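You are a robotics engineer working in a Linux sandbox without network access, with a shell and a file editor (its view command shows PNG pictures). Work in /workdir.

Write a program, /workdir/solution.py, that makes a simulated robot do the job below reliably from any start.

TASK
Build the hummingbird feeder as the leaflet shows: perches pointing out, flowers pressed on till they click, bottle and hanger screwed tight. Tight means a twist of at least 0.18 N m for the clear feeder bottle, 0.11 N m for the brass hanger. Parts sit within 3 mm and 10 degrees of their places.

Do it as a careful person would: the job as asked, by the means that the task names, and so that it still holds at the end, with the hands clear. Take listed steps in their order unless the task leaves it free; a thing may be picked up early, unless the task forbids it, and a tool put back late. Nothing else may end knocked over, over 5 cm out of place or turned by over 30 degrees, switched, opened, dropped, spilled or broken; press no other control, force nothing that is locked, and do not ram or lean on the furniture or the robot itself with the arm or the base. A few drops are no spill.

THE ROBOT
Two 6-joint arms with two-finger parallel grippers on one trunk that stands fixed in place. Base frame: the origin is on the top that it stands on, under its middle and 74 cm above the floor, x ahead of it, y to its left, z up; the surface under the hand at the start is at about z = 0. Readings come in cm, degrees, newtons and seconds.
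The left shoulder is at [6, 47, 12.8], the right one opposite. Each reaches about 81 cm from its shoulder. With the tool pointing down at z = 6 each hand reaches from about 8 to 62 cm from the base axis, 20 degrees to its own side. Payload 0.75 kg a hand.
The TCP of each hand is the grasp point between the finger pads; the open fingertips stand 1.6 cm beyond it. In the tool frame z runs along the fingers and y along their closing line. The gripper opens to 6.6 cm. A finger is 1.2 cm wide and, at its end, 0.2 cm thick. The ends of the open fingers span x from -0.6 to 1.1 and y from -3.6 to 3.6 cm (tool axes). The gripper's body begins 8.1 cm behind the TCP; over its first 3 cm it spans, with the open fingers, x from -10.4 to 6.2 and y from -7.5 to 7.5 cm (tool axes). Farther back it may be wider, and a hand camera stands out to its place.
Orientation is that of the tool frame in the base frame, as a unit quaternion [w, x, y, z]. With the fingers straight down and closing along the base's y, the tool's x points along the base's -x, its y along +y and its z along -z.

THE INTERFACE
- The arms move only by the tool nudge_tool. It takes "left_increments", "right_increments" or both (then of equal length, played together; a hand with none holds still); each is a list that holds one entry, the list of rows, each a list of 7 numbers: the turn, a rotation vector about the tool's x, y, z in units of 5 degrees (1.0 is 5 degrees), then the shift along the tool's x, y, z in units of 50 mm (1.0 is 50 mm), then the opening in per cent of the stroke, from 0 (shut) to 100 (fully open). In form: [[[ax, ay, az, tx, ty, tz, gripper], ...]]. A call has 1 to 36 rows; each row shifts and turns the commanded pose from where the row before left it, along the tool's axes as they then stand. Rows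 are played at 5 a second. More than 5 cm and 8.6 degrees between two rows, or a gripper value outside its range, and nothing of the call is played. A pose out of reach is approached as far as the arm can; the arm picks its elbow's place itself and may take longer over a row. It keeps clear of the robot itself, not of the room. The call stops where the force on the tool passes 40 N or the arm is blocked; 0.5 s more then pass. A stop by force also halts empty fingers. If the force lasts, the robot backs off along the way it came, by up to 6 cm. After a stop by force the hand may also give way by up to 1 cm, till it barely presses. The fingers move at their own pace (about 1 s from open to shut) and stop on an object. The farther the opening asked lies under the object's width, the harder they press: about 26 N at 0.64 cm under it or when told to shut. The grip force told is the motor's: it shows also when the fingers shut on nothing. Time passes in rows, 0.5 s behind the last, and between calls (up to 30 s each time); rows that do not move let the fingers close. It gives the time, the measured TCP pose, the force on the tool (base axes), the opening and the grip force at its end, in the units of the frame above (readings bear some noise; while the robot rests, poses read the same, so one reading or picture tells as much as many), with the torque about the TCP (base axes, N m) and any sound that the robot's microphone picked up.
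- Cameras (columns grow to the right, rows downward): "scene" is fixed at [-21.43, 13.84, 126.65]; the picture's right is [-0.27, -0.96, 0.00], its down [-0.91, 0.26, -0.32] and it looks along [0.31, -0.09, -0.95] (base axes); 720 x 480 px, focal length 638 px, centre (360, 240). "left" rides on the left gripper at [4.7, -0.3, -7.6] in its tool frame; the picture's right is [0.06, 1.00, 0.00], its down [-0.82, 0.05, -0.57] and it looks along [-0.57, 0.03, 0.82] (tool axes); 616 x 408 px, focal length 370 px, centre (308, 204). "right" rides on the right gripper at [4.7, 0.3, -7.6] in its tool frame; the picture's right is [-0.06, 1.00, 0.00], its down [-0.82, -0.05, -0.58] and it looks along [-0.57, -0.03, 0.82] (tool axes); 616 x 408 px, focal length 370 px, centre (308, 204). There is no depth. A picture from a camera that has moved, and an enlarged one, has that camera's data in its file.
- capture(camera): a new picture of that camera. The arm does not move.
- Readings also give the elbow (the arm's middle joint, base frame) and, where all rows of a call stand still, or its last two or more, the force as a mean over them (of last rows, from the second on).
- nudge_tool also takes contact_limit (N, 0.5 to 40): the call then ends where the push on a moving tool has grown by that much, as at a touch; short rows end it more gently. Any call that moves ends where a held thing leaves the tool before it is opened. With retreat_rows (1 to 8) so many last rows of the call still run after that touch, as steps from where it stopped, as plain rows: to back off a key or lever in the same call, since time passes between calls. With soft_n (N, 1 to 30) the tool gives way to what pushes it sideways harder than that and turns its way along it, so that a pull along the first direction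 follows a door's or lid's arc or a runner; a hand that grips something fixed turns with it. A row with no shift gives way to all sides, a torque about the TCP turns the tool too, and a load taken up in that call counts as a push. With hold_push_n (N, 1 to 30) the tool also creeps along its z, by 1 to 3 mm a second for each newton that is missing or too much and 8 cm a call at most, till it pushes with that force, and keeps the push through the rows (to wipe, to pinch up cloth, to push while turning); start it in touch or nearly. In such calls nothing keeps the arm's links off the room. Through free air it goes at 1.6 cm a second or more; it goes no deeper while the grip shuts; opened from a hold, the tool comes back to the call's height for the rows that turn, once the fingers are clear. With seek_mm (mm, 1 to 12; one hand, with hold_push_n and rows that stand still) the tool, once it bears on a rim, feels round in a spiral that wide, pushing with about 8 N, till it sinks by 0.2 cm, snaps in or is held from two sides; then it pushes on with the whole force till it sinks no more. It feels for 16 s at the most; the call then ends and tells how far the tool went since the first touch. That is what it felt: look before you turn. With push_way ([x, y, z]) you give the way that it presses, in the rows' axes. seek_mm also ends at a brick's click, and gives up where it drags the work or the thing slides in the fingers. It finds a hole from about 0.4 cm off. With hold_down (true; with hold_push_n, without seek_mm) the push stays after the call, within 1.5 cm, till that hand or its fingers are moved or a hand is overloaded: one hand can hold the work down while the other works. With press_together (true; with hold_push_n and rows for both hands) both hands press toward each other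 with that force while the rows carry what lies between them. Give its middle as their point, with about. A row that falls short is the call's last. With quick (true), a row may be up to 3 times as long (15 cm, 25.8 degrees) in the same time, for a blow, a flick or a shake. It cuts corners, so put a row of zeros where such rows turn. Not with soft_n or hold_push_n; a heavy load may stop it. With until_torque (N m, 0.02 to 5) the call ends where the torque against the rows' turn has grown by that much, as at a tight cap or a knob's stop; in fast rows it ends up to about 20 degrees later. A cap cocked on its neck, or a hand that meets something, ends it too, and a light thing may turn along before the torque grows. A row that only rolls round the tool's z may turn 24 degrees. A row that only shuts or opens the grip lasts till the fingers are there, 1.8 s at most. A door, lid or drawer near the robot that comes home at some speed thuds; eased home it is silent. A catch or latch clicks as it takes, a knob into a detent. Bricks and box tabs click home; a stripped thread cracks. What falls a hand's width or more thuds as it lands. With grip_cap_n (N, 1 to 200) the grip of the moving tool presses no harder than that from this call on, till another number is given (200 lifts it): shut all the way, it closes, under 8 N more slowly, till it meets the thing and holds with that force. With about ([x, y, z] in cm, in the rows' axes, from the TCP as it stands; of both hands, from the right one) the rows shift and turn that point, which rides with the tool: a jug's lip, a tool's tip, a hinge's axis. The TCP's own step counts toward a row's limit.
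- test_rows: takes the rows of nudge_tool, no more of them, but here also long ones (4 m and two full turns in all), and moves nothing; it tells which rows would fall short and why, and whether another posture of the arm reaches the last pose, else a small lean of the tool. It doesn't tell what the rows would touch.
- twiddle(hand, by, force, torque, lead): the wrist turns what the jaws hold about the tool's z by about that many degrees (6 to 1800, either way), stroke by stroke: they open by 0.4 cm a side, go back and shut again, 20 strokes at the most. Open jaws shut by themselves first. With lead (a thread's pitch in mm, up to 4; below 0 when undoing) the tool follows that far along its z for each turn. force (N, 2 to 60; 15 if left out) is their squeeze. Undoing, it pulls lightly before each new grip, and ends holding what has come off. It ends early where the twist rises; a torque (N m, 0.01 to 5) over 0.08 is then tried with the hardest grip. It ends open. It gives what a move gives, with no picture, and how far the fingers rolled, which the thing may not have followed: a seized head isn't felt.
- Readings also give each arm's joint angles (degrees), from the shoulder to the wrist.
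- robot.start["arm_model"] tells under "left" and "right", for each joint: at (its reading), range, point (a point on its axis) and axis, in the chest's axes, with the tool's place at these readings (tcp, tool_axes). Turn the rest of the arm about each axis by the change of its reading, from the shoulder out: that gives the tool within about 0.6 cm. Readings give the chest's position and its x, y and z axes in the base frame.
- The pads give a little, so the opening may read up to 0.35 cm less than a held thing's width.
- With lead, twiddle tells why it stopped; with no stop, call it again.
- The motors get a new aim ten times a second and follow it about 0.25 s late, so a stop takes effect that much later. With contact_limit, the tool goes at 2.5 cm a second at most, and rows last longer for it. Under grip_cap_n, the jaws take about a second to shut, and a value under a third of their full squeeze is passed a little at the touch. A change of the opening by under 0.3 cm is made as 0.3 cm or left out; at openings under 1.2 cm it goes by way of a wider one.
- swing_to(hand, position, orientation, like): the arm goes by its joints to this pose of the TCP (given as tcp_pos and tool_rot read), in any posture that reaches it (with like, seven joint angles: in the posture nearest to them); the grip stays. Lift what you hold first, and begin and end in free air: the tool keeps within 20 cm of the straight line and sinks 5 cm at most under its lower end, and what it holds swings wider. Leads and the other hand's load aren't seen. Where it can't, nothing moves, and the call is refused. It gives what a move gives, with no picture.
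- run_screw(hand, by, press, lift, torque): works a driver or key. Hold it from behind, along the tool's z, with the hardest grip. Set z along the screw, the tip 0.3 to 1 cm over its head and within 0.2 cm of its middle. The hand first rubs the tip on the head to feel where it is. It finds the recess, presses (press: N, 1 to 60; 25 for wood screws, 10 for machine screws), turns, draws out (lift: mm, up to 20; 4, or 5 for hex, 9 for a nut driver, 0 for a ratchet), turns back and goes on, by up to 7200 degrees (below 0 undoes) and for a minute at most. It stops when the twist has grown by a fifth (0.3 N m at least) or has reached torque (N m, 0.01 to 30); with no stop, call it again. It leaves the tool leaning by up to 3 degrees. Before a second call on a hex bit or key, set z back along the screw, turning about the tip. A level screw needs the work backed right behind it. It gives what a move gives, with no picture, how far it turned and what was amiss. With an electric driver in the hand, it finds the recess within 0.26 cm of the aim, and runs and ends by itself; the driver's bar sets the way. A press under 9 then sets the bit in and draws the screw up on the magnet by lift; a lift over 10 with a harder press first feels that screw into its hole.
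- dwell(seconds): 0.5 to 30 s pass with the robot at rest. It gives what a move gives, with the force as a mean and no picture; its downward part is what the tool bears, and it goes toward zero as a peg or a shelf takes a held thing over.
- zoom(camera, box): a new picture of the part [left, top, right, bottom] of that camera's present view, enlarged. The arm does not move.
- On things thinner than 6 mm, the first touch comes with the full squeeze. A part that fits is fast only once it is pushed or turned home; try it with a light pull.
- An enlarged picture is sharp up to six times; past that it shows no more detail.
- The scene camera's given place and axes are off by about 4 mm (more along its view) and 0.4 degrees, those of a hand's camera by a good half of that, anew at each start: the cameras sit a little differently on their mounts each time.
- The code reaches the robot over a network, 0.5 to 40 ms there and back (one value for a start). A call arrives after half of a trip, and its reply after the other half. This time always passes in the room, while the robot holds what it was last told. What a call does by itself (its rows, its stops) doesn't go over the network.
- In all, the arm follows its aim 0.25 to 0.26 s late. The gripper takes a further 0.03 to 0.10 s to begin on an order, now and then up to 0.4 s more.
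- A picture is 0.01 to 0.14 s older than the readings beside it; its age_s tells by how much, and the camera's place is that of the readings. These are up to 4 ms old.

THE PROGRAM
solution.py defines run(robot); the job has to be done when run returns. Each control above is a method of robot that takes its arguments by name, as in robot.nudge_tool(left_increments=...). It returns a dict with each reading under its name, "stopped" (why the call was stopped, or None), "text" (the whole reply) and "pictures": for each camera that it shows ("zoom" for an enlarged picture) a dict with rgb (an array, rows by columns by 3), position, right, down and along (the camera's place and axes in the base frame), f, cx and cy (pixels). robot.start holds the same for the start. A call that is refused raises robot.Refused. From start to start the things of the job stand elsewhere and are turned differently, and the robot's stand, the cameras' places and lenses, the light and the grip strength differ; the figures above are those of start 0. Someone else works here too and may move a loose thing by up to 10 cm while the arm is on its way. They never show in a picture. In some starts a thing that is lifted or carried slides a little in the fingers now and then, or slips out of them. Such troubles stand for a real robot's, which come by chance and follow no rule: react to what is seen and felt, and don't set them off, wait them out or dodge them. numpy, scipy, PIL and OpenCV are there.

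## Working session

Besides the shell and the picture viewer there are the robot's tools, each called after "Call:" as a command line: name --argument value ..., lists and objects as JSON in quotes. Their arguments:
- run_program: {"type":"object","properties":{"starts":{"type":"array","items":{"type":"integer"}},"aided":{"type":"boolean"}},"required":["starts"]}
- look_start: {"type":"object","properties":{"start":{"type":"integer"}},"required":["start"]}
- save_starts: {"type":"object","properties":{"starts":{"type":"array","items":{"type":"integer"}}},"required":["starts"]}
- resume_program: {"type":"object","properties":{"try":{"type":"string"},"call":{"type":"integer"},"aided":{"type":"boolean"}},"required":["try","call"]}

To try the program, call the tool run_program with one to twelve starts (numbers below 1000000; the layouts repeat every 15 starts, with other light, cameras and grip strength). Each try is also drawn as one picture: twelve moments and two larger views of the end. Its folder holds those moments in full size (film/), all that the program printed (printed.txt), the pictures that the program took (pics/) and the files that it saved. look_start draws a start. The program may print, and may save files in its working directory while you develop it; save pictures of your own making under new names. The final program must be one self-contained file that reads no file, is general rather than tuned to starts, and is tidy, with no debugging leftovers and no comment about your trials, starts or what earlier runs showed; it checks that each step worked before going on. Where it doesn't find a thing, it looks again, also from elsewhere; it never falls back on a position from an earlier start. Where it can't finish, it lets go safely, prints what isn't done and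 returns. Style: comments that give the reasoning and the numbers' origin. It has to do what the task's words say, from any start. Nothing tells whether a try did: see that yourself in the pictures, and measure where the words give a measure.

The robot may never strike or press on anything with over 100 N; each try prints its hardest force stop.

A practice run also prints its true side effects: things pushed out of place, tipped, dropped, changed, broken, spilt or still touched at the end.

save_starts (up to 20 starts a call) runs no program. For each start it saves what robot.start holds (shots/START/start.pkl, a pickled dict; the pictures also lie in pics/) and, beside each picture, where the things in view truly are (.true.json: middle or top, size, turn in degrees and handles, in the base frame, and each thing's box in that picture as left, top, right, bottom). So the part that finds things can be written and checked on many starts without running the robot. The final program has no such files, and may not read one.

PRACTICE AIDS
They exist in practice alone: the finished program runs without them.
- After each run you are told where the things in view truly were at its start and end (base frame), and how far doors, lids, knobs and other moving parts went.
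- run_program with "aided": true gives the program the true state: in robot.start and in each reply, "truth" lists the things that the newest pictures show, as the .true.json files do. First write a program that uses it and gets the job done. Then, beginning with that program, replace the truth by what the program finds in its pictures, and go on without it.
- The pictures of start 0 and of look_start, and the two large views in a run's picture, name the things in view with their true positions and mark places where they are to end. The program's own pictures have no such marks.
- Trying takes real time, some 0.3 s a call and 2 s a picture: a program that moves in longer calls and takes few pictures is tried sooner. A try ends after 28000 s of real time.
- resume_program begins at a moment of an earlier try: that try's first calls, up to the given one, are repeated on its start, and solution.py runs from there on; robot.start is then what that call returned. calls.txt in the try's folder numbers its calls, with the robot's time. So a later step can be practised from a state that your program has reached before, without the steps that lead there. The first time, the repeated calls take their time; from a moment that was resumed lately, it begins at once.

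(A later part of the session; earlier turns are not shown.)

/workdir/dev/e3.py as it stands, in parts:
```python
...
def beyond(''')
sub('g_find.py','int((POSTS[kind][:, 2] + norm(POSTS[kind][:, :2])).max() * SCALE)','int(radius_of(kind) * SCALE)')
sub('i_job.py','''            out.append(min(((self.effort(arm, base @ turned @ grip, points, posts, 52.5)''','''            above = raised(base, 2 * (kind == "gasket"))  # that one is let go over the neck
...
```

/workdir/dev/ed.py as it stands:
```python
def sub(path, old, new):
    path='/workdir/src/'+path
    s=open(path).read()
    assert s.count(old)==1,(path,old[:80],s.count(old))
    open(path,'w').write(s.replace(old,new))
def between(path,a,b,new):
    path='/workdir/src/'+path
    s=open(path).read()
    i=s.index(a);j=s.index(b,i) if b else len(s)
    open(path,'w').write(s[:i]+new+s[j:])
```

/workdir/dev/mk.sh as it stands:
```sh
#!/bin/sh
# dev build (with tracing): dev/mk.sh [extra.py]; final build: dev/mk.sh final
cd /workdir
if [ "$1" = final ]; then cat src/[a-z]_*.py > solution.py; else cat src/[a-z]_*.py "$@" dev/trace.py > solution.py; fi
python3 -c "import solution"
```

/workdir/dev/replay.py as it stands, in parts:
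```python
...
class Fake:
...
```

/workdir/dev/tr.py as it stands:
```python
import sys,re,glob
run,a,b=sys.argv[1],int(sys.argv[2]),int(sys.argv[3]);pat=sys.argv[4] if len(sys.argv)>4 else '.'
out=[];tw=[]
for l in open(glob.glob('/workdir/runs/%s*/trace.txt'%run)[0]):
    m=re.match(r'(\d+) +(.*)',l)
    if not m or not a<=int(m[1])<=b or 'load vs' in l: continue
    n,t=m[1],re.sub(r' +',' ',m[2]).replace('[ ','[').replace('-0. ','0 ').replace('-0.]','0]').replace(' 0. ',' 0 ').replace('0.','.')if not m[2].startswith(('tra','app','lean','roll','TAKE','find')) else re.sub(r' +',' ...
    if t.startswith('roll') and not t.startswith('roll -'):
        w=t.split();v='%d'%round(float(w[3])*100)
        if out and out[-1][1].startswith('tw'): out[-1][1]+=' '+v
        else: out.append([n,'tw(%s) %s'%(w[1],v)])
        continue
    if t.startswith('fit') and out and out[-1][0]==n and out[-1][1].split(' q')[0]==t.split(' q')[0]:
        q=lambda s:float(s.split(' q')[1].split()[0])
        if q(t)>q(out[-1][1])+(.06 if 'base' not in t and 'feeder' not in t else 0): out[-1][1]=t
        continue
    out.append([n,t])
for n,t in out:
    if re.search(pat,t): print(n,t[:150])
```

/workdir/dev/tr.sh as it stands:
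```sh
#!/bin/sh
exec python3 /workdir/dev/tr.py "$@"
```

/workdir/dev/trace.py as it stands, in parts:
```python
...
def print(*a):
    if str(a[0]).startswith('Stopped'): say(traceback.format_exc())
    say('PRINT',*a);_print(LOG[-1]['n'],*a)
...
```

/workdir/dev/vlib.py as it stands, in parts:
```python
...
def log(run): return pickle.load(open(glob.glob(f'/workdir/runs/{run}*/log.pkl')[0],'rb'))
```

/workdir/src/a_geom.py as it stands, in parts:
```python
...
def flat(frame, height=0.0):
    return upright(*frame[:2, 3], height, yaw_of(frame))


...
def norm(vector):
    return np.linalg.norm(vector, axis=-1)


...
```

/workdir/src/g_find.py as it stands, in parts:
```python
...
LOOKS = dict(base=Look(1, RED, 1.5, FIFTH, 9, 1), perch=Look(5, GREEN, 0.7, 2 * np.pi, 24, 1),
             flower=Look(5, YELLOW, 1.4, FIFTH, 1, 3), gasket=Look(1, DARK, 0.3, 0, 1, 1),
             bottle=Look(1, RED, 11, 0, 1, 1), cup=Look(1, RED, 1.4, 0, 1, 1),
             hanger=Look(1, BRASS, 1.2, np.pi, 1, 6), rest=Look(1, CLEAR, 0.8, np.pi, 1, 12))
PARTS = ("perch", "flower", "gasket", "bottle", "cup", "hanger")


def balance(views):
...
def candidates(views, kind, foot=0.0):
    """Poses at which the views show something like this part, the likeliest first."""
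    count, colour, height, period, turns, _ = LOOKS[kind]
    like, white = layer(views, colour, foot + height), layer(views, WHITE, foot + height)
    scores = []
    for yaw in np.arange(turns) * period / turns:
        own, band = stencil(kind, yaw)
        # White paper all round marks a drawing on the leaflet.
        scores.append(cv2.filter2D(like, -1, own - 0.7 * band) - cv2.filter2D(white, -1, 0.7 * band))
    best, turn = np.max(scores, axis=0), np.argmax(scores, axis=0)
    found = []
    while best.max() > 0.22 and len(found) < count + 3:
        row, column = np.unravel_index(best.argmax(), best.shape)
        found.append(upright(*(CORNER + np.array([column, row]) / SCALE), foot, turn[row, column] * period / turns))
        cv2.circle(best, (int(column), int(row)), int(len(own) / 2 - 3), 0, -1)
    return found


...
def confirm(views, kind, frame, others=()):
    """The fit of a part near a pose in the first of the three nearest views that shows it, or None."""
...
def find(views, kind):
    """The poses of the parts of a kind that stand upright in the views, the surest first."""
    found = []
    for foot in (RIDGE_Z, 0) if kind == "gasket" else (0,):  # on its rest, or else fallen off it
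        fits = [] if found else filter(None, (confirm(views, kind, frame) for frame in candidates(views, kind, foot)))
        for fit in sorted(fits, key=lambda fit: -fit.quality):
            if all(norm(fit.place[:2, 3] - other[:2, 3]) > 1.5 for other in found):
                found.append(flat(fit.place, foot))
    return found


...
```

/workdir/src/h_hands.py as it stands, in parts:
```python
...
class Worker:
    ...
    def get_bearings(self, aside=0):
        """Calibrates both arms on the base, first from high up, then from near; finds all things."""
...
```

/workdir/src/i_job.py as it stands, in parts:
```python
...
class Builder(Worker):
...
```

```bash
cd /workdir; grep -h "find hanger\|find flower\|find cup\|find bottle\|find gasket\|find perch" runs/0{24,26,31}_*/trace.txt | awk '$1<48 && $1>30' | awk '{n=gsub(/\(/,"("); k=$3; if ((k=="flower"||k=="perch")&&n!=5 || (k!="flower"&&k!="perch"&&n!=1)) print}' | cut -c1-150; cd dev; cat > t7.py <<'E'
from replay import *
import sys
for run in sys.argv[1:]:
    L=log(run);n=next(e['n'] for e in L if 'room' in e)
    V=[]
    _t=Worker.take_stock
    class Got(BaseException): pass
    def ts(s,views,*a):
        V.append(views)
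        if len(V)==2: raise Got
        _t(s,views,*a)
    Worker.take_stock=ts
    try: Builder(Fake(L,n)).get_bearings()
    except Got: pass
    except BaseException as e: print('replay',repr(e))
    Worker.take_stock=_t
    views=V[-1];print(run,len(views))
    for kind,rival in (('flower','hanger'),('hanger','flower')):
        o=[]
        for c in candidates(views,kind):
            f,g=confirm(views,kind,c),confirm(views,rival,c)
            o.append('(%.0f %.0f) %.2f/%.2f'%(*c[:2,3],f.quality if f else 0,g.quality if g else 0))
        print('  ',kind,*o)
E
python3 t7.py 031_start5 031_start4 031_start9 031_start8
```

```text
45    find flower (-0.3 9.9) (9.9 34.4) (4.0 20.7) (3.5 26.2) (9.0 24.5) (-0.9 -23.6)
45    find hanger (-1.3 -23.6) (3.8 20.8)
45    find flower (8.7 12.0) (0.1 16.1) (-1.2 22.8) (11.6 22.6) (3.4 8.6) (14.6 -22.7)
45    find hanger (14.6 -23.0) (11.8 22.7) (0.2 15.9)
45    find flower (7.3 20.5) (-0.1 25.3) (7.6 26.3) (2.3 9.9) (3.5 33.6) (-1.8 -24.3)
45    find hanger (-2.0 -24.5) (2.5 10.0) (7.4 20.5)
45    find flower (2.2 32.0) (-0.9 26.3) (-1.1 14.4) (9.2 14.1) (9.9 29.4) (0.8 -28.9)
45    find flower (9.3 19.8) (2.7 18.5) (13.2 27.8) (-1.4 13.5) (4.0 33.4) (-0.9 -30.3)
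45    find hanger (-1.2 -30.6) (9.4 19.8) (2.6 18.4)
45    find flower (10.7 22.1) (3.2 27.0) (5.0 35.3) (-0.8 12.5) (2.7 20.5) (18.3 -18.9)
45    find flower (17.9 25.6) (4.1 20.3) (0.2 12.6) (-0.8 32.4) (-1.5 7.6) (-1.0 -28.4)
45    find hanger (-1.2 -28.6) (18.0 25.9)
45    find flower (7.3 20.5) (-0.2 25.4) (7.7 26.2) (2.3 9.9) (3.4 33.4) (-1.9 -24.4)
45    find hanger (-2.1 -24.6) (2.4 10.0) (7.5 20.7)
45    find flower (0.5 19.9) (1.1 26.1) (7.5 19.9) (-1.6 11.2) (6.3 25.3) (6.2 -28.4)
45    find flower (10.6 22.0) (3.1 27.0) (2.6 20.4) (5.0 35.3) (-0.8 12.5) (18.3 -19.0)
45    find flower (17.9 25.7) (4.1 20.3) (-0.8 32.4) (0.1 12.6) (-1.5 7.6) (-1.1 -28.2)
45    find hanger (-1.2 -28.5) (18.0 25.9)
45    find flower (13.2 19.8) (1.0 13.9) (-1.6 30.5) (5.4 19.4) (4.0 24.6) (-1.6 -18.6)
031_start5 20
   flower (4 27) 0.75/0.00 (11 22) 0.85/0.53 (5 35) 0.66/0.00 (3 20) 0.68/0.00 (-0 12) 0.61/0.00 (18 -19) 0.57/0.97 (4 25) 0.72/0.00 (12 20) 0.00/0.00
   hanger (4 27) 0.00/0.75 (11 22) 0.53/0.85 (3 20) 0.00/0.68 (5 35) 0.00/0.66
031_start4 20
   flower (6 -28) 0.50/0.79 (6 25) 0.77/0.00 (8 20) 0.81/0.65 (2 26) 0.88/0.00 (1 20) 0.89/0.00 (-1 11) 0.77/0.54 (2 24) 0.00/0.00 (2 18) 0.63/0.00
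   hanger (6 -28) 0.79/0.50 (2 26) 0.00/0.86 (6 25) 0.00/0.77 (1 20) 0.00/0.89
031_start9 20
   flower (-2 -18) 0.58/0.92 (4 24) 0.61/0.00 (6 19) 0.66/0.00 (14 20) 0.86/0.00 (-1 30) 0.67/0.00 (1 14) 0.69/0.50 (-0 29) 0.00/0.00 (6 23) 0.00/0.00
   hanger (-1 30) 0.00/0.68 (-2 -18) 0.92/0.58 (4 24) 0.00/0.61 (6 20) 0.00/0.63
031_start8 22
   flower (27 29) 0.64/0.95 (17 -16) 0.91/0.00 (27 -16) 0.78/0.52 (19 -24) 0.85/0.68 (31 -26) 0.68/0.61 (32 -20) 0.78/0.52 (30 -19) 0.72/0.00 (18 -23) 0.59/0.00
   hanger (27 29) 0.95/0.64 (17 -16) 0.00/0.91 (19 -24) 0.64/0.85 (27 -16) 0.52/0.78
```

```bash
cd /workdir/dev; python3 - <<'E'
from ed import *
sub('g_find.py','''    count, colour, height, period, turns, _ = LOOKS[kind]
''','''    _, colour, height, period, turns, _ = LOOKS[kind]
''')
sub('g_find.py','len(found) < count + 3','len(found) < 9')
sub('g_find.py','''PARTS = ("perch", "flower", "gasket", "bottle", "cup", "hanger")
''','''PARTS = ("perch", "flower", "gasket", "bottle", "cup", "hanger")
RIVALS = dict(flower="hanger", hanger="flower")  # alike in colour and size: the better fit wins
''')
sub('g_find.py','''            if all(norm(fit.place[:2, 3] - other[:2, 3]) > 1.5 for other in found):
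                found.append(flat(fit.place, foot))
''','''            if all(norm(fit.place[:2, 3] - other[:2, 3]) > 1.5 for other in found):
                rival = kind in RIVALS and confirm(views, RIVALS[kind], flat(fit.place))
                found += [] if rival and rival.quality > fit.quality else [flat(fit.place, foot)]
''')
E
cd ..; grep -H "left the tool\|thud\|slid\|not seen in" runs/*/trace.txt | sed 's/head pan, tilt: [^|]*//; s/runs.//; s/.trace.txt//' | cut -c1-170
```

```text
020_start0:362 PRINT the gasket is not seen in the fingers
020_start0:    raise Trouble(f"the {kind} is not seen in the fingers")
020_start0:<run_path>.Trouble: the gasket is not seen in the fingers
021_start0:321 PRINT the gasket is not seen in the fingers
021_start0:    raise Trouble(f"the {kind} is not seen in the fingers")
021_start0:<run_path>.Trouble: the gasket is not seen in the fingers
022_start0:64    !! stopped in row 1 (right hand): the held thing left the tool; the commanded pose is now the measured one stopped in row 1 (right hand): the held thing 
022_start0:86    !! stopped in row 4 (right hand): the held thing left the tool; the commanded pose is now the measured one stopped in row 4 (right hand): the held thing 
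022_start0:86 PRINT the right arm was stopped: stopped in row 4 (right hand): the held thing left the tool; the commanded pose is now the measured one
022_start0:<run_path>.Trouble: the right arm was stopped: stopped in row 4 (right hand): the held thing left the tool; the commanded pose is now the measured one
023_start0:285    !! None heard: thud
023_start0:331    !! stopped in row 4 (right hand): the held thing left the tool; the commanded pose is now the measured one stopped in row 4 (right hand): the held thing
023_start0:331 PRINT the right arm was stopped: stopped in row 4 (right hand): the held thing left the tool; the commanded pose is now the measured one
024_start1:315 PRINT the gasket is not seen in the fingers
024_start1:347 PRINT the gasket is not seen in the fingers
025_start1:112    !! stopped in row 4 (right hand): the held thing left the tool; the commanded pose is now the measured one stopped in row 4 (right hand): the held thing
025_start3:117    !! stopped in row 1 (right hand): the held thing left the tool; the commanded pose is now the measured one stopped in row 1 (right hand): the held thing
025_start3:118    !! stopped in row 1 (right hand): the held thing left the tool; the commanded pose is now the measured one stopped in row 1 (right hand): the held thing
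025_start3:191    !! stopped in row 1 (right hand): the held thing left the tool; the commanded pose is now the measured one stopped in row 1 (right hand): the held thing
026_start10:353 PRINT Trouble: the gasket is not seen in the fingers.
026_start12:320 PRINT Trouble: the gasket is not seen in the fingers.
026_start12:328    !! stopped in row 4 (right hand): the held thing left the tool; the commanded pose is now the measured one stopped in row 4 (right hand): the held thin
026_start12:366 PRINT Trouble: the gasket is not seen in the fingers.
026_start12:394    !! stopped in row 2 (right hand): the held thing left the tool; the commanded pose is now the measured one stops so far: 1, the hardest at 44 N | stopp
026_start13:304    !! stopped in row 1 (right hand): the held thing left the tool; the commanded pose is now the measured one stopped in row 1 (right hand): the held thin
030_start13:76    !! stopped in row 1 (right hand): the held thing left the tool; the commanded pose is now the measured one stopped in row 1 (right hand): the held thing
030_start13:102    !! stopped in row 6 (right hand): the held thing left the tool; the commanded pose is now the measured one stopped in row 6 (right hand): the held thin
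030_start13:194    !! stopped in row 6 (left hand): the held thing left the tool; the commanded pose is now the measured one stopped in row 6 (left hand): the held thing 
030_start13:282    !! stopped in row 6 (left hand): the held thing left the tool; the commanded pose is now the measured one stopped in row 6 (left hand): the held thing 
030_start13:372    !! stopped in row 5 (left hand): the held thing left the tool; the commanded pose is now the measured one stopped in row 5 (left hand): the held thing 
030_start13:463    !! stopped in row 6 (left hand): the held thing left the tool; the commanded pose is now the measured one stopped in row 6 (left hand): the held thing 
030_start13:553    !! stopped in row 6 (left hand): the held thing left the tool; the commanded pose is now the measured one stopped in row 6 (left hand): the held thing 
030_start28:135    !! stopped in row 5 (right hand): the held thing left the tool; the commanded pose is now the measured one stops so far: 1, the hardest at 40 N | stopp
030_start28:173    !! stopped in row 6 (right hand): the held thing left the tool; the commanded pose is now the measured one stops so far: 1, the hardest at 40 N | stopp
030_start28:266    !! stopped in row 6 (left hand): the held thing left the tool; the commanded pose is now the measured one stops so far: 1, the hardest at 40 N | stoppe
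031_start9:454 PRINT Trouble: the hanger has slid in the fingers.
```

```bash
cd /workdir; dev/mk.sh
```

```text
(no output)
```

Call:
run_program --starts '[111,105,108,101,100,102,104,106]'

```text
start 111: the program ran to its end; ended at 939 s after 607 calls; force stops 0; side effects: none; picture: runs/033_start111/film.png
truly, at the start (base frame, cm): feeder base middle [16.7, 2.2, 2.0], turned -79.0 degrees; green perch middle [17.8, 19.6, 0.8], turned -118.0 degrees; green perch middle [12.6, 32.3, 0.8], turned -84.0 degrees; green perch middle [19.0, 42.2, 0.8], turned -71.0 degrees; green perch middle [27.7, 22.2, 0.8], turned -77.0 degrees; green perch middle [23.2, 33.8, 0.8], turned -92.0 degrees; black gasket middle [3.8, -15.9, 2.0], turned -64.0 degrees; red ant guard cup middle [10.1, -25.4, 1.0], turned -55.0 degrees; yellow flower middle [-1.2, 7.5, 0.8], turned -73.0 degrees; yellow flower middle [4.4, 20.1, 0.8], turned -71.0 degrees; yellow flower middle [-0.6, 32.3, 0.8], turned -71.0 degrees; yellow flower middle [0.5, 12.4, 0.8], turned -115.0 degrees; yellow flower middle [18.1, 25.6, 0.8], turned -95.0 degrees; clear feeder bottle middle [19.4, -15.4, 7.1], turned -104.0 degrees; brass hanger middle [-1.0, -28.5, 2.1], turned -93.0 degrees
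truly, at the end (base frame, cm): feeder base middle [18.4, -1.0, 2.0], turned 134.0 degrees; green perch middle [25.7, -5.4, 1.6], turned -28.0 degrees; green perch middle [24.2, 4.7, 1.6], turned 44.0 degrees; green perch middle [14.2, 6.4, 1.6], turned 116.0 degrees; green perch middle [16.6, -9.9, 1.6], turned -100.0 degrees; green perch middle [9.5, -2.6, 1.6], turned -172.0 degrees; red ant guard cup middle [18.1, -1.4, 14.8], turned -66.0 degrees; yellow flower middle [17.2, -5.9, 3.0], turned -9.0 degrees; yellow flower middle [16.0, 2.8, 3.0], turned 134.0 degrees; yellow flower middle [22.1, -3.5, 3.0], turned 62.0 degrees; yellow flower middle [13.5, -2.0, 3.0], turned 134.0 degrees; yellow flower middle [21.3, 1.9, 3.0], turned 62.0 degrees; clear feeder bottle middle [18.0, -1.3, 9.7], turned -123.0 degrees; brass hanger middle [18.0, -1.3, 17.9], turned -120.0 degrees
607 The feeder is built.

start 105: the program ran to its end; ended at 1057 s after 713 calls; force stops 0; side effects: none; picture: runs/033_start105/film.png
truly, at the start (base frame, cm): feeder base middle [17.6, 4.3, 2.0], turned -81.0 degrees; green perch middle [18.2, 21.4, 0.8], turned -127.0 degrees; green perch middle [20.5, 30.3, 0.8], turned -82.0 degrees; green perch middle [19.7, 37.2, 0.8], turned -117.0 degrees; green perch middle [25.6, 22.0, 0.8], turned -97.0 degrees; green perch middle [27.3, 30.9, 0.8], turned -88.0 degrees; black gasket middle [4.1, -14.1, 2.0], turned -96.0 degrees; red ant guard cup middle [17.8, -24.1, 1.0], turned -79.0 degrees; yellow flower middle [4.1, 16.2, 0.8], turned -125.0 degrees; yellow flower middle [10.9, 30.8, 0.8], turned -80.0 degrees; yellow flower middle [-2.5, 32.1, 0.8], turned -96.0 degrees; yellow flower middle [3.9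, 21.7, 0.8], turned -123.0 degrees; yellow flower middle [1.5, 27.5, 0.8], turned -105.0 degrees; clear feeder bottle middle [19.0, -15.3, 7.1], turned -120.0 degrees; brass hanger middle [5.0, -30.2, 2.1], turned -73.0 degrees; leaflet middle [43.6, 15.5, 13.3], turned -85.0 degrees
truly, at the end (base frame, cm): feeder base middle [17.9, -1.4, 2.0], turned -135.0 degrees; green perch middle [12.2, 4.4, 1.6], turned 135.0 degrees; green perch middle [26.8, -3.2, 1.6], turned -9.0 degrees; green perch middle [19.6, -10.3, 1.6], turned -81.0 degrees; green perch middle [22.3, 5.9, 1.6], turned 63.0 degrees; green perch middle [10.5, -5.7, 1.6], turned -153.0 degrees; red ant guard cup middle [18.3, -1.8, 14.8], turned -59.0 degrees; yellow flower middle [22.8, -2.6, 3.0], turned -63.0 degrees; yellow flower middle [19.0, -6.4, 3.0], turned -63.0 degrees; yellow flower middle [14.2, -3.9, 3.0], turned -135.0 degrees; yellow flower middle [15.0, 1.5, 3.0], turned 153.0 degrees; yellow flower middle [20.4, 2.3, 3.0], turned 80.0 degrees; clear feeder bottle middle [18.3, -1.8, 9.7], turned -167.0 degrees; brass hanger middle [18.3, -1.8, 17.9], turned 149.0 degrees; leaflet middle [43.6, 15.5, 13.3], turned -85.0 degrees
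543 Trouble: the hanger is not seen in the fingers.
713 The feeder is built.

start 108: the program ran to its end; ended at 994 s after 636 calls; force stops 0; side effects: none; picture: runs/033_start108/film.png
truly, at the start (base frame, cm): feeder base middle [17.4, 5.7, 2.0], turned -114.0 degrees; green perch middle [21.0, 21.4, 0.8], turned -98.0 degrees; green perch middle [18.2, 29.5, 0.8], turned -88.0 degrees; green perch middle [25.4, 36.8, 0.8], turned -59.0 degrees; green perch middle [31.8, 21.6, 0.8], turned -95.0 degrees; green perch middle [30.2, 28.7, 0.8], turned -86.0 degrees; black gasket middle [3.3, -18.2, 2.0], turned -69.0 degrees; red ant guard cup middle [14.6, -30.7, 1.0], turned -95.0 degrees; yellow flower middle [3.2, 9.0, 0.8], turned -104.0 degrees; yellow flower middle [3.7, 19.7, 0.8], turned -94.0 degrees; yellow flower middle [-0.6, 24.9, 0.8], turned -67.0 degrees; yellow flower middle [11.4, 19.9, 0.8], turned -82.0 degrees; yellow flower middle [10.5, 28.6, 0.8], turned -116.0 degrees; clear feeder bottle middle [20.3, -20.0, 7.1], turned -68.0 degrees; brass hanger middle [6.8, -30.2, 2.1], turned -98.0 degrees; leaflet middle [51.5, -7.1, 13.3], turned -88.0 degrees
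truly, at the end (base frame, cm): feeder base middle [17.9, -4.1, 2.0], turned -113.0 degrees; green perch middle [19.3, 4.3, 1.6], turned 85.0 degrees; green perch middle [26.9, -2.4, 1.6], turned 13.0 degrees; green perch middle [10.5, -0.9, 1.6], turned 157.0 degrees; green perch middle [22.8, -11.8, 1.6], turned -59.0 degrees; black gasket middle [18.7, -5.2, 3.6], turned -71.0 degrees; red ant guard cup middle [14.6, -30.7, 1.0], turned -95.0 degrees; yellow flower middle [20.8, -8.3, 3.0], turned -114.0 degrees; yellow flower middle [22.9, -3.3, 3.0], turned 31.0 degrees; yellow flower middle [15.4, -7.8, 3.0], turned -41.0 degrees; yellow flower middle [14.2, -2.5, 3.0], turned 175.0 degrees; yellow flower middle [18.9, 0.2, 3.0], turned -42.0 degrees; clear feeder bottle middle [20.3, -20.0, 7.1], turned -68.0 degrees; brass hanger middle [6.8, -30.2, 2.1], turned -98.0 degrees
51 Trouble: the perch is no longer where it was.
359 Trouble: the gasket will not lie flat.
466 Trouble: the gasket will not lie flat.
575 Trouble: the gasket will not lie flat.
635 Stopped: Trouble('the gasket could not be built in')
636 Not built in: 1 x gasket, 1 x bottle, 1 x cup, 1 x hanger.

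start 101: the program ran to its end; ended at 1231 s after 640 calls; force stops 0; side effects: none; picture: runs/033_start101/film.png
truly, at the start (base frame, cm): feeder base middle [18.6, 0.6, 2.0], turned -75.0 degrees; green perch middle [15.9, 17.5, 0.8], turned -88.0 degrees; green perch middle [20.4, 23.9, 0.8], turned -87.0 degrees; green perch middle [17.4, 32.2, 0.8], turned -106.0 degrees; green perch middle [24.9, 15.2, 0.8], turned -103.0 degrees; green perch middle [29.8, 31.4, 0.8], turned -114.0 degrees; black gasket middle [6.6, -19.6, 2.0], turned -102.0 degrees; red ant guard cup middle [17.5, -17.7, 1.0], turned -122.0 degrees; yellow flower middle [-0.9, 12.4, 0.8], turned -70.0 degrees; yellow flower middle [2.2, 18.9, 0.8], turned -97.0 degrees; yellow flower middle [3.8, 31.9, 0.8], turned -119.0 degrees; yellow flower middle [8.4, 16.9, 0.8], turned -72.0 degrees; yellow flower middle [6.9, 23.3, 0.8], turned -111.0 degrees; clear feeder bottle middle [26.6, -14.8, 7.1], turned -114.0 degrees; brass hanger middle [-2.5, -29.4, 2.1], turned -107.0 degrees
truly, at the end (base frame, cm): feeder base middle [17.5, -3.4, 2.0], turned -76.0 degrees; green perch middle [23.5, 3.4, 1.6], turned 50.0 degrees; green perch middle [13.3, 4.1, 1.6], turned 122.0 degrees; green perch middle [17.4, -11.9, 1.6], turned -94.0 degrees; green perch middle [26.0, -6.5, 1.6], turned -22.0 degrees; green perch middle [9.6, -5.4, 1.6], turned -166.0 degrees; black gasket middle [17.9, -3.3, 2.4], turned -62.0 degrees; red ant guard cup middle [17.5, -17.7, 1.0], turned -122.0 degrees; yellow flower middle [22.2, -5.0, 3.0], turned 140.0 degrees; yellow flower middle [15.5, 0.7, 3.0], turned 141.0 degrees; yellow flower middle [17.7, -7.8, 3.0], turned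 67.0 degrees; yellow flower middle [20.9, 0.3, 3.0], turned 68.0 degrees; yellow flower middle [13.5, -4.4, 3.0], turned -147.0 degrees; clear feeder bottle middle [28.5, -15.7, 2.8], turned -144.0 degrees; brass hanger middle [-2.5, -29.4, 2.1], turned -107.0 degrees
305 Trouble: the right arm was stopped: stopped in row 7 (right hand): the held thing left the tool; the commanded pose is now the measured one.
382 Trouble: no bottle is to be found.
424 Trouble: no bottle is to be found.
466 Trouble: no bottle is to be found.
508 Trouble: no bottle is to be found.
550 Trouble: no bottle is to be found.
592 Trouble: no bottle is to be found.
634 Trouble: no bottle is to be found.
639 Stopped: Trouble('the bottle could not be built in')
640 Not built in: 1 x bottle, 1 x cup, 1 x hanger.

start 100: the program ran to its end; ended at 779 s after 579 calls; force stops 0; side effects: none; picture: runs/033_start100/film.png
truly, at the start (base frame, cm): feeder base middle [16.1, 7.1, 2.0], turned -98.0 degrees; green perch middle [22.5, 39.8, 0.8], turned -66.0 degrees; green perch middle [27.1, 20.7, 0.8], turned -79.0 degrees; green perch middle [38.5, 25.0, 0.8], turned -67.0 degrees; red ant guard cup middle [9.8, -21.6, 1.0], turned -87.0 degrees; clear feeder bottle middle [17.8, -19.3, 7.1], turned -103.0 degrees; brass hanger middle [-1.1, -23.5, 2.1], turned -99.0 degrees; leaflet middle [45.1, -7.8, 13.3], turned -103.0 degrees
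truly, at the end (base frame, cm): feeder base middle [16.6, 8.2, 2.0], turned -127.0 degrees; green perch middle [19.5, -0.4, 1.6], turned -73.0 degrees; green perch middle [25.6, 7.7, 1.6], turned -1.0 degrees; green perch middle [19.9, 16.2, 1.8], turned 71.0 degrees; green perch middle [9.9, 3.0, 1.6], turned -145.0 degrees; red ant guard cup middle [9.8, -21.6, 1.0], turned -87.0 degrees; yellow flower middle [18.5, 12.2, 3.0], turned -127.0 degrees; yellow flower middle [13.3, 10.7, 3.0], turned 162.0 degrees; yellow flower middle [13.2, 5.3, 3.0], turned -127.0 degrees; yellow flower middle [21.6, 7.8, 3.0], turned 17.0 degrees; clear feeder bottle middle [17.8, -19.3, 7.1], turned -103.0 degrees; brass hanger middle [-1.1, -23.5, 2.1], turned -99.0 degrees
84 Trouble: the perch is not seen on its seat.
166 Trouble: the base is no longer where it was.
578 Stopped: Trouble('the flower could not be built in')
579 Not built in: 2 x flower, 1 x gasket, 1 x bottle, 1 x cup, 1 x hanger.

start 102: the program ran to its end; ended at 973 s after 626 calls; force stops 0; side effects: none; picture: runs/033_start102/film.png
truly, at the start (base frame, cm): feeder base middle [17.4, -0.3, 2.0], turned -87.0 degrees; green perch middle [18.2, 17.2, 0.8], turned -94.0 degrees; green perch middle [10.0, 28.6, 0.8], turned -113.0 degrees; green perch middle [29.0, 34.1, 0.8], turned -85.0 degrees; green perch middle [34.5, 14.7, 0.8], turned -90.0 degrees; green perch middle [41.0, 14.4, 0.8], turned -99.0 degrees; black gasket middle [1.2, -12.4, 2.0], turned -85.0 degrees; red ant guard cup middle [16.0, -33.5, 1.0], turned -101.0 degrees; yellow flower middle [-0.1, 16.1, 0.8], turned -67.0 degrees; yellow flower middle [3.1, 8.7, 0.8], turned -127.0 degrees; yellow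 flower middle [-1.3, 22.9, 0.8], turned -72.0 degrees; yellow flower middle [8.5, 12.0, 0.8], turned -110.0 degrees; yellow flower middle [11.4, 22.5, 0.8], turned -102.0 degrees; clear feeder bottle middle [21.1, -13.9, 7.1], turned -99.0 degrees; brass hanger middle [14.1, -22.9, 2.1], turned -58.0 degrees; leaflet middle [46.3, -13.8, 13.3], turned -95.0 degrees
truly, at the end (base frame, cm): feeder base middle [18.5, -0.4, 2.0], turned 84.0 degrees; green perch middle [10.4, -4.6, 1.6], turned -150.0 degrees; green perch middle [11.6, 5.5, 1.6], turned 138.0 degrees; green perch middle [19.7, -8.8, 1.6], turned -78.0 degrees; green perch middle [26.5, -1.3, 1.6], turned -6.0 degrees; green perch middle [21.6, 7.5, 1.6], turned 66.0 degrees; red ant guard cup middle [18.0, -0.4, 14.8], turned -42.0 degrees; yellow flower middle [18.9, -4.9, 3.0], turned 5.0 degrees; yellow flower middle [14.6, 2.8, 3.0], turned 83.0 degrees; yellow flower middle [22.5, -0.9, 3.0], turned 12.0 degrees; yellow flower middle [19.9, 3.9, 3.0], turned 84.0 degrees; yellow flower middle [13.9, -2.6, 3.0], turned -133.0 degrees; clear feeder bottle middle [17.9, -0.3, 9.7], turned 73.0 degrees; brass hanger middle [17.9, -0.3, 17.9], turned 12.0 degrees; leaflet middle [46.3, -13.8, 13.3], turned -95.0 degrees
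211 Trouble: the flower did not click.
626 The feeder is built.

start 104: the program ran to its end; ended at 1390 s after 853 calls; force stops 0; side effects: none; picture: runs/033_start104/film.png
truly, at the start (base frame, cm): feeder base middle [15.0, 1.5, 2.0], turned -99.0 degrees; green perch middle [16.4, 19.7, 0.8], turned -106.0 degrees; green perch middle [19.1, 28.3, 0.8], turned -78.0 degrees; green perch middle [19.7, 41.5, 0.8], turned -101.0 degrees; green perch middle [24.3, 17.8, 0.8], turned -77.0 degrees; green perch middle [30.7, 30.9, 0.8], turned -72.0 degrees; black gasket middle [5.4, -18.5, 2.0], turned -84.0 degrees; red ant guard cup middle [22.4, -29.4, 1.0], turned -75.0 degrees; yellow flower middle [-0.4, 14.3, 0.8], turned -64.0 degrees; yellow flower middle [-0.3, 26.4, 0.8], turned -106.0 degrees; yellow flower middle [2.9, 31.9, 0.8], turned -72.0 degrees; yellow flower middle [10.0, 13.9, 0.8], turned -86.0 degrees; yellow flower middle [10.6, 29.4, 0.8], turned -124.0 degrees; clear feeder bottle middle [16.6, -18.8, 7.1], turned -66.0 degrees; brass hanger middle [1.6, -29.4, 2.1], turned -110.0 degrees; leaflet middle [47.2, 0.5, 13.3], turned -100.0 degrees
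truly, at the end (base frame, cm): feeder base middle [18.9, -4.7, 2.0], turned -98.0 degrees; green perch middle [10.9, -3.5, 1.6], turned 172.0 degrees; green perch middle [17.9, 3.8, 1.6], turned 100.0 degrees; green perch middle [25.6, -10.8, 1.6], turned -44.0 degrees; green perch middle [27.1, -0.7, 1.6], turned 28.0 degrees; green perch middle [15.6, -12.5, 1.6], turned -116.0 degrees; black gasket middle [19.9, -5.6, 3.5], turned -10.0 degrees; red ant guard cup middle [22.4, -29.4, 1.0], turned -75.0 degrees; yellow flower middle [18.6, -0.2, 3.0], turned -169.0 degrees; yellow flower middle [23.5, -2.6, 3.0], turned 45.0 degrees; yellow flower middle [22.7, -7.9, 3.0], turned -26.0 degrees; yellow flower middle [14.9, -4.1, 3.0], turned -170.0 degrees; yellow flower middle [17.4, -8.8, 3.0], turned 118.0 degrees; clear feeder bottle middle [16.6, -18.8, 7.1], turned -66.0 degrees; brass hanger middle [1.6, -29.4, 2.1], turned -110.0 degrees
45 Trouble: the pictures of the base do not agree.
399 Trouble: the flower is no longer where it was.
570 Trouble: the gasket will not lie flat.
682 Trouble: the gasket will not lie flat.
794 Trouble: the gasket will not lie flat.
852 Stopped: Trouble('the gasket could not be built in')
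853 Not built in: 1 x gasket, 1 x bottle, 1 x cup, 1 x hanger.

start 106: the program ran to its end; ended at 878 s after 574 calls; force stops 0; side effects: none; picture: runs/033_start106/film.png
truly, at the start (base frame, cm): feeder base middle [17.4, 4.5, 2.0], turned -60.0 degrees; green perch middle [16.7, 22.0, 0.8], turned -88.0 degrees; green perch middle [18.1, 29.4, 0.8], turned -83.0 degrees; green perch middle [10.8, 31.7, 0.8], turned -89.0 degrees; green perch middle [32.6, 16.9, 0.8], turned -71.0 degrees; green perch middle [33.7, 25.4, 0.8], turned -117.0 degrees; black gasket middle [-0.2, -15.4, 2.0], turned -108.0 degrees; red ant guard cup middle [22.5, -24.5, 1.0], turned -104.0 degrees; yellow flower middle [-1.3, 21.5, 0.8], turned -71.0 degrees; yellow flower middle [3.4, 24.3, 0.8], turned -89.0 degrees; yellow flower middle [2.0, 30.3, 0.8], turned -81.0 degrees; yellow flower middle [3.0, 14.4, 0.8], turned -91.0 degrees; yellow flower middle [9.9, 22.9, 0.8], turned -88.0 degrees; clear feeder bottle middle [30.0, -15.7, 7.1], turned -67.0 degrees; brass hanger middle [4.0, -29.2, 2.1], turned -55.0 degrees; leaflet middle [48.8, -11.6, 13.3], turned -92.0 degrees
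truly, at the end (base frame, cm): feeder base middle [18.4, -4.8, 2.0], turned 29.0 degrees; green perch middle [10.3, -0.7, 1.6], turned 155.0 degrees; green perch middle [19.2, 4.3, 1.6], turned 83.0 degrees; green perch middle [26.6, -2.6, 1.6], turned 11.0 degrees; green perch middle [12.3, -10.7, 1.6], turned -133.0 degrees; green perch middle [22.4, -11.8, 1.6], turned -61.0 degrees; red ant guard cup middle [18.2, -4.3, 14.8], turned -82.0 degrees; yellow flower middle [18.7, 0.3, 3.0], turned 101.0 degrees; yellow flower middle [13.9, -2.4, 3.0], turned 173.0 degrees; yellow flower middle [20.4, -8.3, 3.0], turned -115.0 degrees; yellow flower middle [15.0, -7.7, 3.0], turned -115.0 degrees; yellow flower middle [22.7, -3.4, 3.0], turned 29.0 degrees; clear feeder bottle middle [18.1, -4.3, 9.7], turned -83.0 degrees; brass hanger middle [18.1, -4.3, 17.9], turned 62.0 degrees
221 Trouble: the flower is no longer where it was.
574 The feeder is built.
```

```bash
cd /workdir; dev/tr.sh 033_start101 280 345 | cut -c1-190
```

```text
282 approach x4 p[18.2 -2.5 5.6] e[-0. 0.5 0.5] F[0.2 1.1 3.4] w2.67
283 fit held gasket q.71 [-.3 0 . .1 -.3 0 ]
283 fit base q.89 [-.1 0 . 0 -.1 -.1]
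283 miss .07
285 grip 4.3 w 4.27 .0
287 fit base q.75 [.1 -.3 .2 0 0 .8]
287 fit gasket q.38 [.8 -.5 1.7 0 . 0 ]
287 ADD gasket cpu 54
288 travel right p[18.3 -2.7 10.2] e[-0.2 -0.2 -0.8] F[3.4 14.2 0.1] w2.46 yaw 51
289 fit base q.70 [.3 .2 -.3 0 0 -.8]
293 approach x3 p[18.4 -2.6 6.5] e[0.6 0.1 0.1] F[-0.4 1.7 2.9] w2.46
294 lean 3 p[18.5 -2.7 4.2] e[1. -0.5 0.1] F[1.18 4.13 11.4 ] w2.46
297 fit base q.72 [-.9 -2.1 -.1 0 -.1 -.1]
297 fit gasket q.85 [-.5 .2 -1.1 0 . 0 ]
297 ADD bottle cpu 54
297 TAKE bottle right [27.1 -14.83] pitch 0
298 travel right p[27. -14.8 15.6] e[-0.8 0.4 1.7] F[-1. 0.8 4.1] w6.59 yaw 59
299 fit bottle q.84 [1.6 .8 -.2 0 -.1 0 ]
301 approach x1 p[27.2 -14.7 10.5] e[0.5 -0.5 0.8] F[0.4 0.9 3.2] w6.59
302 grip 0 w 5.42 33.2
304 fit bottle q.78 [.7 .7 .9 .6 0 0 ]
305 !! stopped in row 7 (right hand): the held thing left the tool; the commanded pose is now the measured one stopped in row 7 (right hand): the held thi
305 PRINT Trouble: the right arm was stopped: stopped in row 7 (right hand): the held thing left the tool; the commanded pose is now the measured one.
305 RECOVER
307 grip 6.6 w 6.57 .1
308 SEARCH bottle [18.47 -3.58 16.69]
309 travel right p[29.9 -47.1 29.7] e[-1. -0.9 -3. ] F[-4.9 0.7 -5.5] w6.57 yaw 0
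310 travel left p[19.4 -1.7 25.8] e[0.7 1.5 -2.2] F[-5.2 11.7 -6.8] w6.59 yaw 60
311 find bottle 
312 travel left p[30.1 46.9 30.2] e[1.5 -0.6 1.8] F[-5.7 -0.2 -5.4] w6.59 yaw 0
313 travel right p[15.3 -3.2 25.8] e[-8.3 2.5 5.8] F[0. -11. -5.7] w6.57 yaw 180
314 find bottle 
315 travel right p[30.1 -47. 29.6] e[0.8 -0.4 -3.7] F[-5.1 1.3 -5.3] w6.57 yaw 0
343 find perch (14.2 3.0) (23.1 2.5) (11.0 -5.1) (25.2 -5.9) (17.8 -10.7)
343 find flower (16.1 -0.4)
343 find gasket 
343 find bottle 
343 find cup (17.9 -17.6)
343 find hanger (-2.2 -29.6)
344 travel right p[17. -2.5 23.9] e[-10.3 4.9 5. ] F[-2.4 -12. -5.6] w6.57 yaw 180
345 fit base q.87 [-.4 .2 .2 0 0 0 ]
345 ADD bottle cpu 68
345 SEARCH bottle [18.22 -3.13 .02]
```

View /workdir/runs/033_start101/film.png

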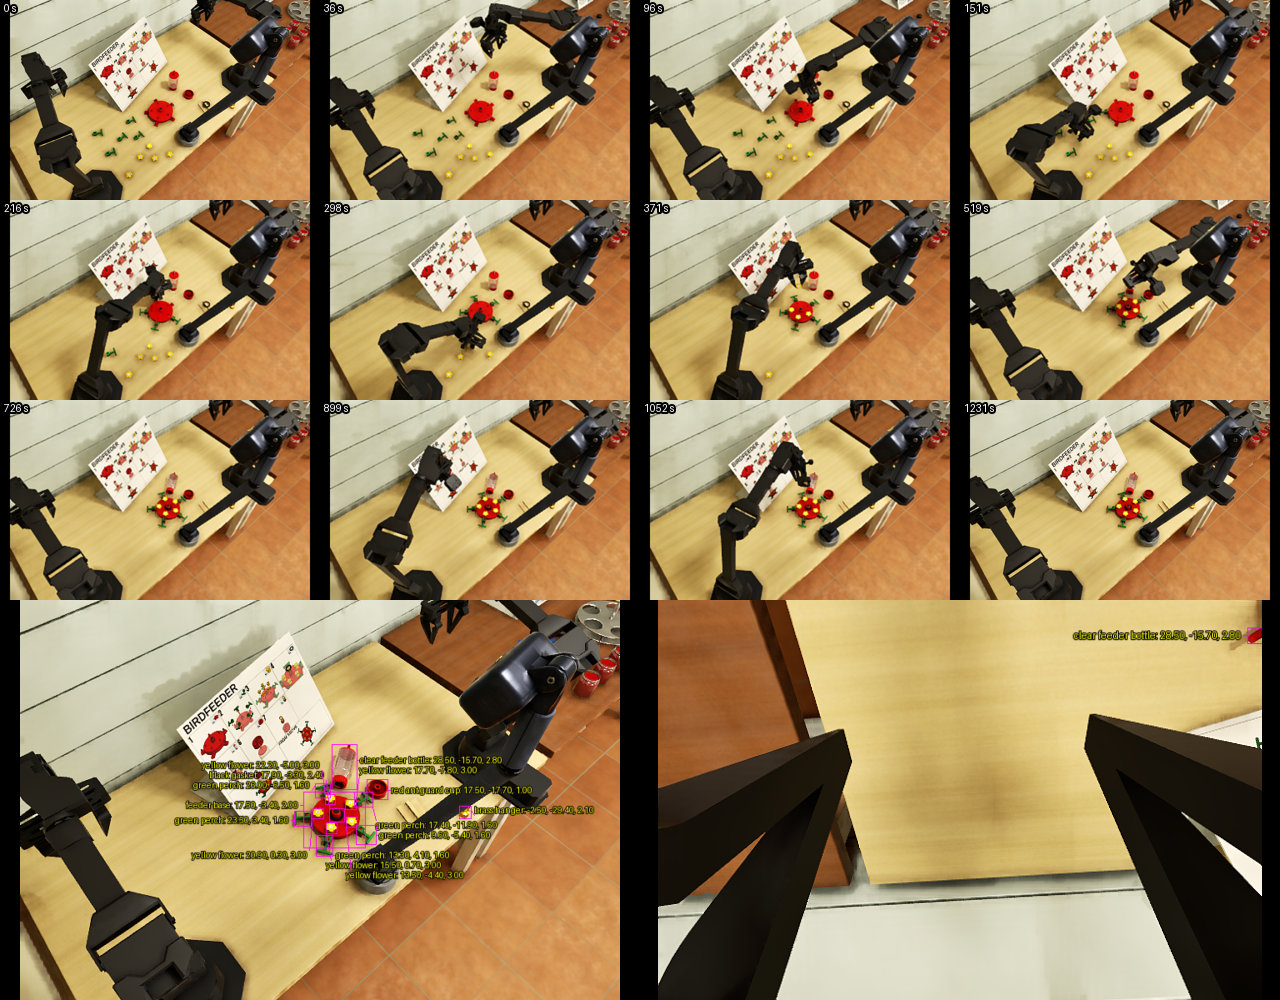

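```bash
cd /workdir; dev/tr.sh 033_start108 262 372 | grep -v "travel\|ADD" | cut -c1-150; cat dev/crop.py
```

```text
262 !! None heard: snap
262 lean 10 p[20.7 1.7 4.3] e[0.4 0.1 0.2] F[0.2 -2.09 15.23] w2.45
264 grip 3.8 w 3.84 .1
266 fit base q.93 [.2 -.1 -.1 -.1 -.1 0 ]
266 fit flower q1.00 [-.1 .1 .4 0 -.1 -.1]
266 SHIFT BASE [-6.56 -8.36 0 . 0 . ] [18.73 -2.68]
268 fit base q.95 [.1 .3 .1 0 -.1 -.3]
270 approach x1 p[17.8 5.1 4.3] e[0.2 -0.1 0.7] F[0.4 -1.4 4.1] w3.84
271 grip 0 w 2.11 27.9
275 grip 3.6 w 3.6 .1
277 fit base q.97 [-.1 -.9 .4 0 -.1 -.1]
277 TAKE gasket right [3.36 -18.3 ] pitch 0
280 fit gasket q.89 [.8 .7 .3 0 0 0 ]
283 approach x2 p[3.5 -18. 3.1] e[0. -0.8 -0.7] F[-0.3 -1.5 3.6] w5.41
284 grip 2.6 w 2.57 3.0
286 fit held gasket q.85 [-.4 0 -.6 .1 -.3 0 ]
288 fit held gasket q.72 [-.4 0 -.5 0 -.2 0 ]
288 fit base q.93 [-.4 .1 0 0 0 .2]
288 miss .09
292 approach x4 p[18.6 -2.6 5.6] e[-0.4 -0.2 -0. ] F[-0.1 0.7 4. ] w2.57
293 fit held gasket q.67 [-.4 0 -1. 0 -.3 0 ]
293 fit base q.93 [0 .3 .3 0 0 0 ]
293 miss .03
295 grip 4.3 w 4.27 .0
297 fit base q.87 [.4 -.4 .3 .1 0 .1]
297 fit gasket q.65 [. 0 6.3 0 -.2 0 ]
299 fit base q.72 [. .1 .1 0 0 -.3]
301 approach x1 p[18.9 -2.8 6.5] e[0.4 -0.4 -0.6] F[-0.6 -1.1 1.9] w2.47
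302 lean 3 p[19.1 -2.7 4.5] e[1.9 0.5 2.5] F[0.21 0.72 8.31] w2.45
305 fit base q.71 [-.3 -1.2 .2 0 0 .1]
305 fit gasket q.26 [.7 .1 -.1 0 0 . ]
307 fit base q.70 [-.1 .1 .2 0 0 0 ]
311 approach x3 p[18.9 -3. 6.4] e[-0.1 -1.4 -1.7] F[-0.6 -1.7 2.2] w2.47
312 lean 3 p[18.9 -2.9 4.5] e[0.3 -0.3 1.9] F[-0.84 -1.11 10.09] w2.47
315 fit base q.65 [.5 -1.9 .3 0 0 .4]
315 fit gasket q.13 [-.4 -1.1 3.5 0 0 0 ]
317 fit base q.68 [.2 .1 .1 0 0 -.2]
320 approach x2 p[18.9 -3. 6.5] e[-0.3 -0.4 -0.7] F[-0.4 0.6 4.3] w2.47
321 lean 3 p[19.1 -2.9 4.5] e[1. 0.8 2.3] F[-0.7 -1.82 9.47] w2.45
324 fit base q.69 [-.3 -.5 .1 0 0 -.2]
324 fit gasket q.14 [-.2 -.9 2.8 0 0 . ]
326 fit base q.69 [-.3 -.2 .2 0 0 0 ]
329 approach x2 p[18.9 -3.1 6.7] e[-0.2 -0.5 1.1] F[0.1 2.2 4. ] w2.47
330 lean 3 p[19.1 -3.1 4.5] e[1.9 0.1 2.3] F[-1.01 -2.16 6.8 ] w2.41
333 fit base q.68 [-.3 -1.7 .1 0 0 -.1]
333 fit gasket q.14 [-.1 -.9 2.6 0 0 . ]
335 fit base q.69 [-.1 .3 .3 0 -.1 0 ]
339 approach x3 p[18.9 -3.3 6.6] e[-0. -0.7 -0.2] F[-0.9 -1.3 3. ] w2.47
340 lean 3 p[19.2 -3.2 4.5] e[2.2 0.5 1.6] F[0.04 1.76 8.97] w2.45
343 fit base q.68 [-.1 -.4 .1 0 0 .1]
343 fit gasket q.13 [-.2 -.8 2.4 0 0 0 ]
345 fit base q.67 [-.5 0 .1 0 0 0 ]
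347 approach x1 p[18.9 -3.3 6.6] e[0.5 0. 0.2] F[-0.9 -0.4 3.1] w2.47
348 lean 3 p[19. -3.2 4.5] e[1.6 0.7 1.8] F[0.48 1.63 7.94] w2.45
351 fit base q.71 [-.3 -1. .3 0 0 -.1]
351 fit gasket q.13 [-.3 -.5 1.7 0 0 0 ]
353 fit base q.70 [.1 .1 .2 0 0 0 ]
355 approach x1 p[18.8 -3.4 6.5] e[-0.4 -0.1 -0.9] F[-1. -4.2 1. ] w2.47
356 lean 3 p[19. -3.3 4.5] e[1.1 0.8 1.6] F[0.18 0.65 8.62] w2.45
359 fit base q.68 [-.5 -.3 .3 0 0 0 ]
359 fit gasket q.14 [-.1 -.3 1.2 0 0 0 ]
359 PRINT Trouble: the gasket will not lie flat.
359 RECOVER
361 grip 2.45 w 2.47 .1
364 fit base q.90 [. -.6 -.3 0 0 0 ]
364 SEARCH gasket [18.53 -3.54 -.03]
367 find gasket 
370 find gasket 
# crop.py cols run:call[:x0,y0,x1,y1] ... raw crops -> m1.png
from vlib import *
import cv2
ims=[];lab=[];C={}
for a in sys.argv[2:]:
    r,n,*b=a.split(':');L=C.setdefault(r,None) or log(r);C[r]=L;e=L[int(n)]
    im=Image.fromarray(cv2.imdecode(list(e['r']['pictures'].values())[0]['rgb'],1))
    if b: im=im.crop(tuple(map(int,b[0].split(',')))) if ',' in b[0] else im.crop((188,110,428,310))
    ims.append(im);lab.append(r[4:]+':'+n)
mont(ims,'/workdir/dev/m1.png',int(sys.argv[1]),min(616,1260//int(sys.argv[1])),labels=lab)
```

```bash
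cd /workdir/dev; dev=1; ./tr.sh 033_start104 470 575 | grep "fit gasket\|held gasket\|miss\|lean\|grip" | cut -c1-110 | head -40; python3 crop.py 4 033_start108:293 033_start108:297 033_start108:305 033_start108:315 033_start108:324 033_start108:364:200,20,440,220 033_start108:367:200,20,440,220 033_start108:370:200,20,440,220
```

```text
470 grip 3.8 w 3.84 .2
477 grip 0 w 2.09 33.1
481 grip 3.6 w 3.6 .0
486 fit gasket q.75 [.6 .1 -.1 0 0 0 ]
490 grip 2.6 w 2.64 3.0
492 fit held gasket q.61 [2.2 .2 4.2 -.1 -1.8 0 ]
494 fit held gasket q.79 [1. -.2 -3.9 -.1 -1.8 0 ]
494 miss .06
499 fit held gasket q.63 [-.2 0 1. 0 0 0 ]
499 miss .07
504 fit held gasket q.65 [-.2 0 1.2 0 -.1 0 ]
504 miss .02
506 grip 4.3 w 4.34 .1
508 fit gasket q.00 [1.2 1. -6.9 0 .1 0 ]
514 lean 3 p[18.7 -2.8 4. ] e[0.5 -2.1 -2.5] F[0.05 1.82 4.51] w2.42
517 fit gasket q.17 [-.2 2.5 4.7 0 . 0 ]
522 lean 3 p[18.7 -3. 4.1] e[-0.2 -0.6 -2.1] F[0.24 2.47 4.58] w2.45
525 fit gasket q.05 [-.1 2.7 4.9 0 . 0 ]
532 lean 3 p[18.8 -3.2 4. ] e[-0.1 -0.7 -2.6] F[-0.11 0.91 4.12] w2.45
535 fit gasket q.02 [-.1 -.1 .2 0 . 0 ]
540 lean 3 p[18.7 -3.3 4. ] e[-0.1 -0.6 -2.6] F[-0.01 1.67 3.76] w2.45
543 fit gasket q.03 [-.1 -.1 .2 0 0 0 ]
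548 lean 3 p[18.8 -3.2 4.1] e[0.9 -0.2 -2.3] F[0.38 -0.32 3.2 ] w2.45
551 fit gasket q.03 [. -.1 -.3 0 0 0 ]
557 lean 3 p[18.7 -3.2 4.2] e[-0.2 -0.4 -1. ] F[-0.14 -0.54 2.65] w2.45
560 fit gasket q.00 [0 0 .1 0 0 . ]
567 lean 3 p[18.8 -3.5 4. ] e[0. -1.2 -2.9] F[0.01 1.29 3.41] w2.45
570 fit gasket q.02 [-.2 0 .7 0 0 . ]
572 grip 2.45 w 2.45 .1
```

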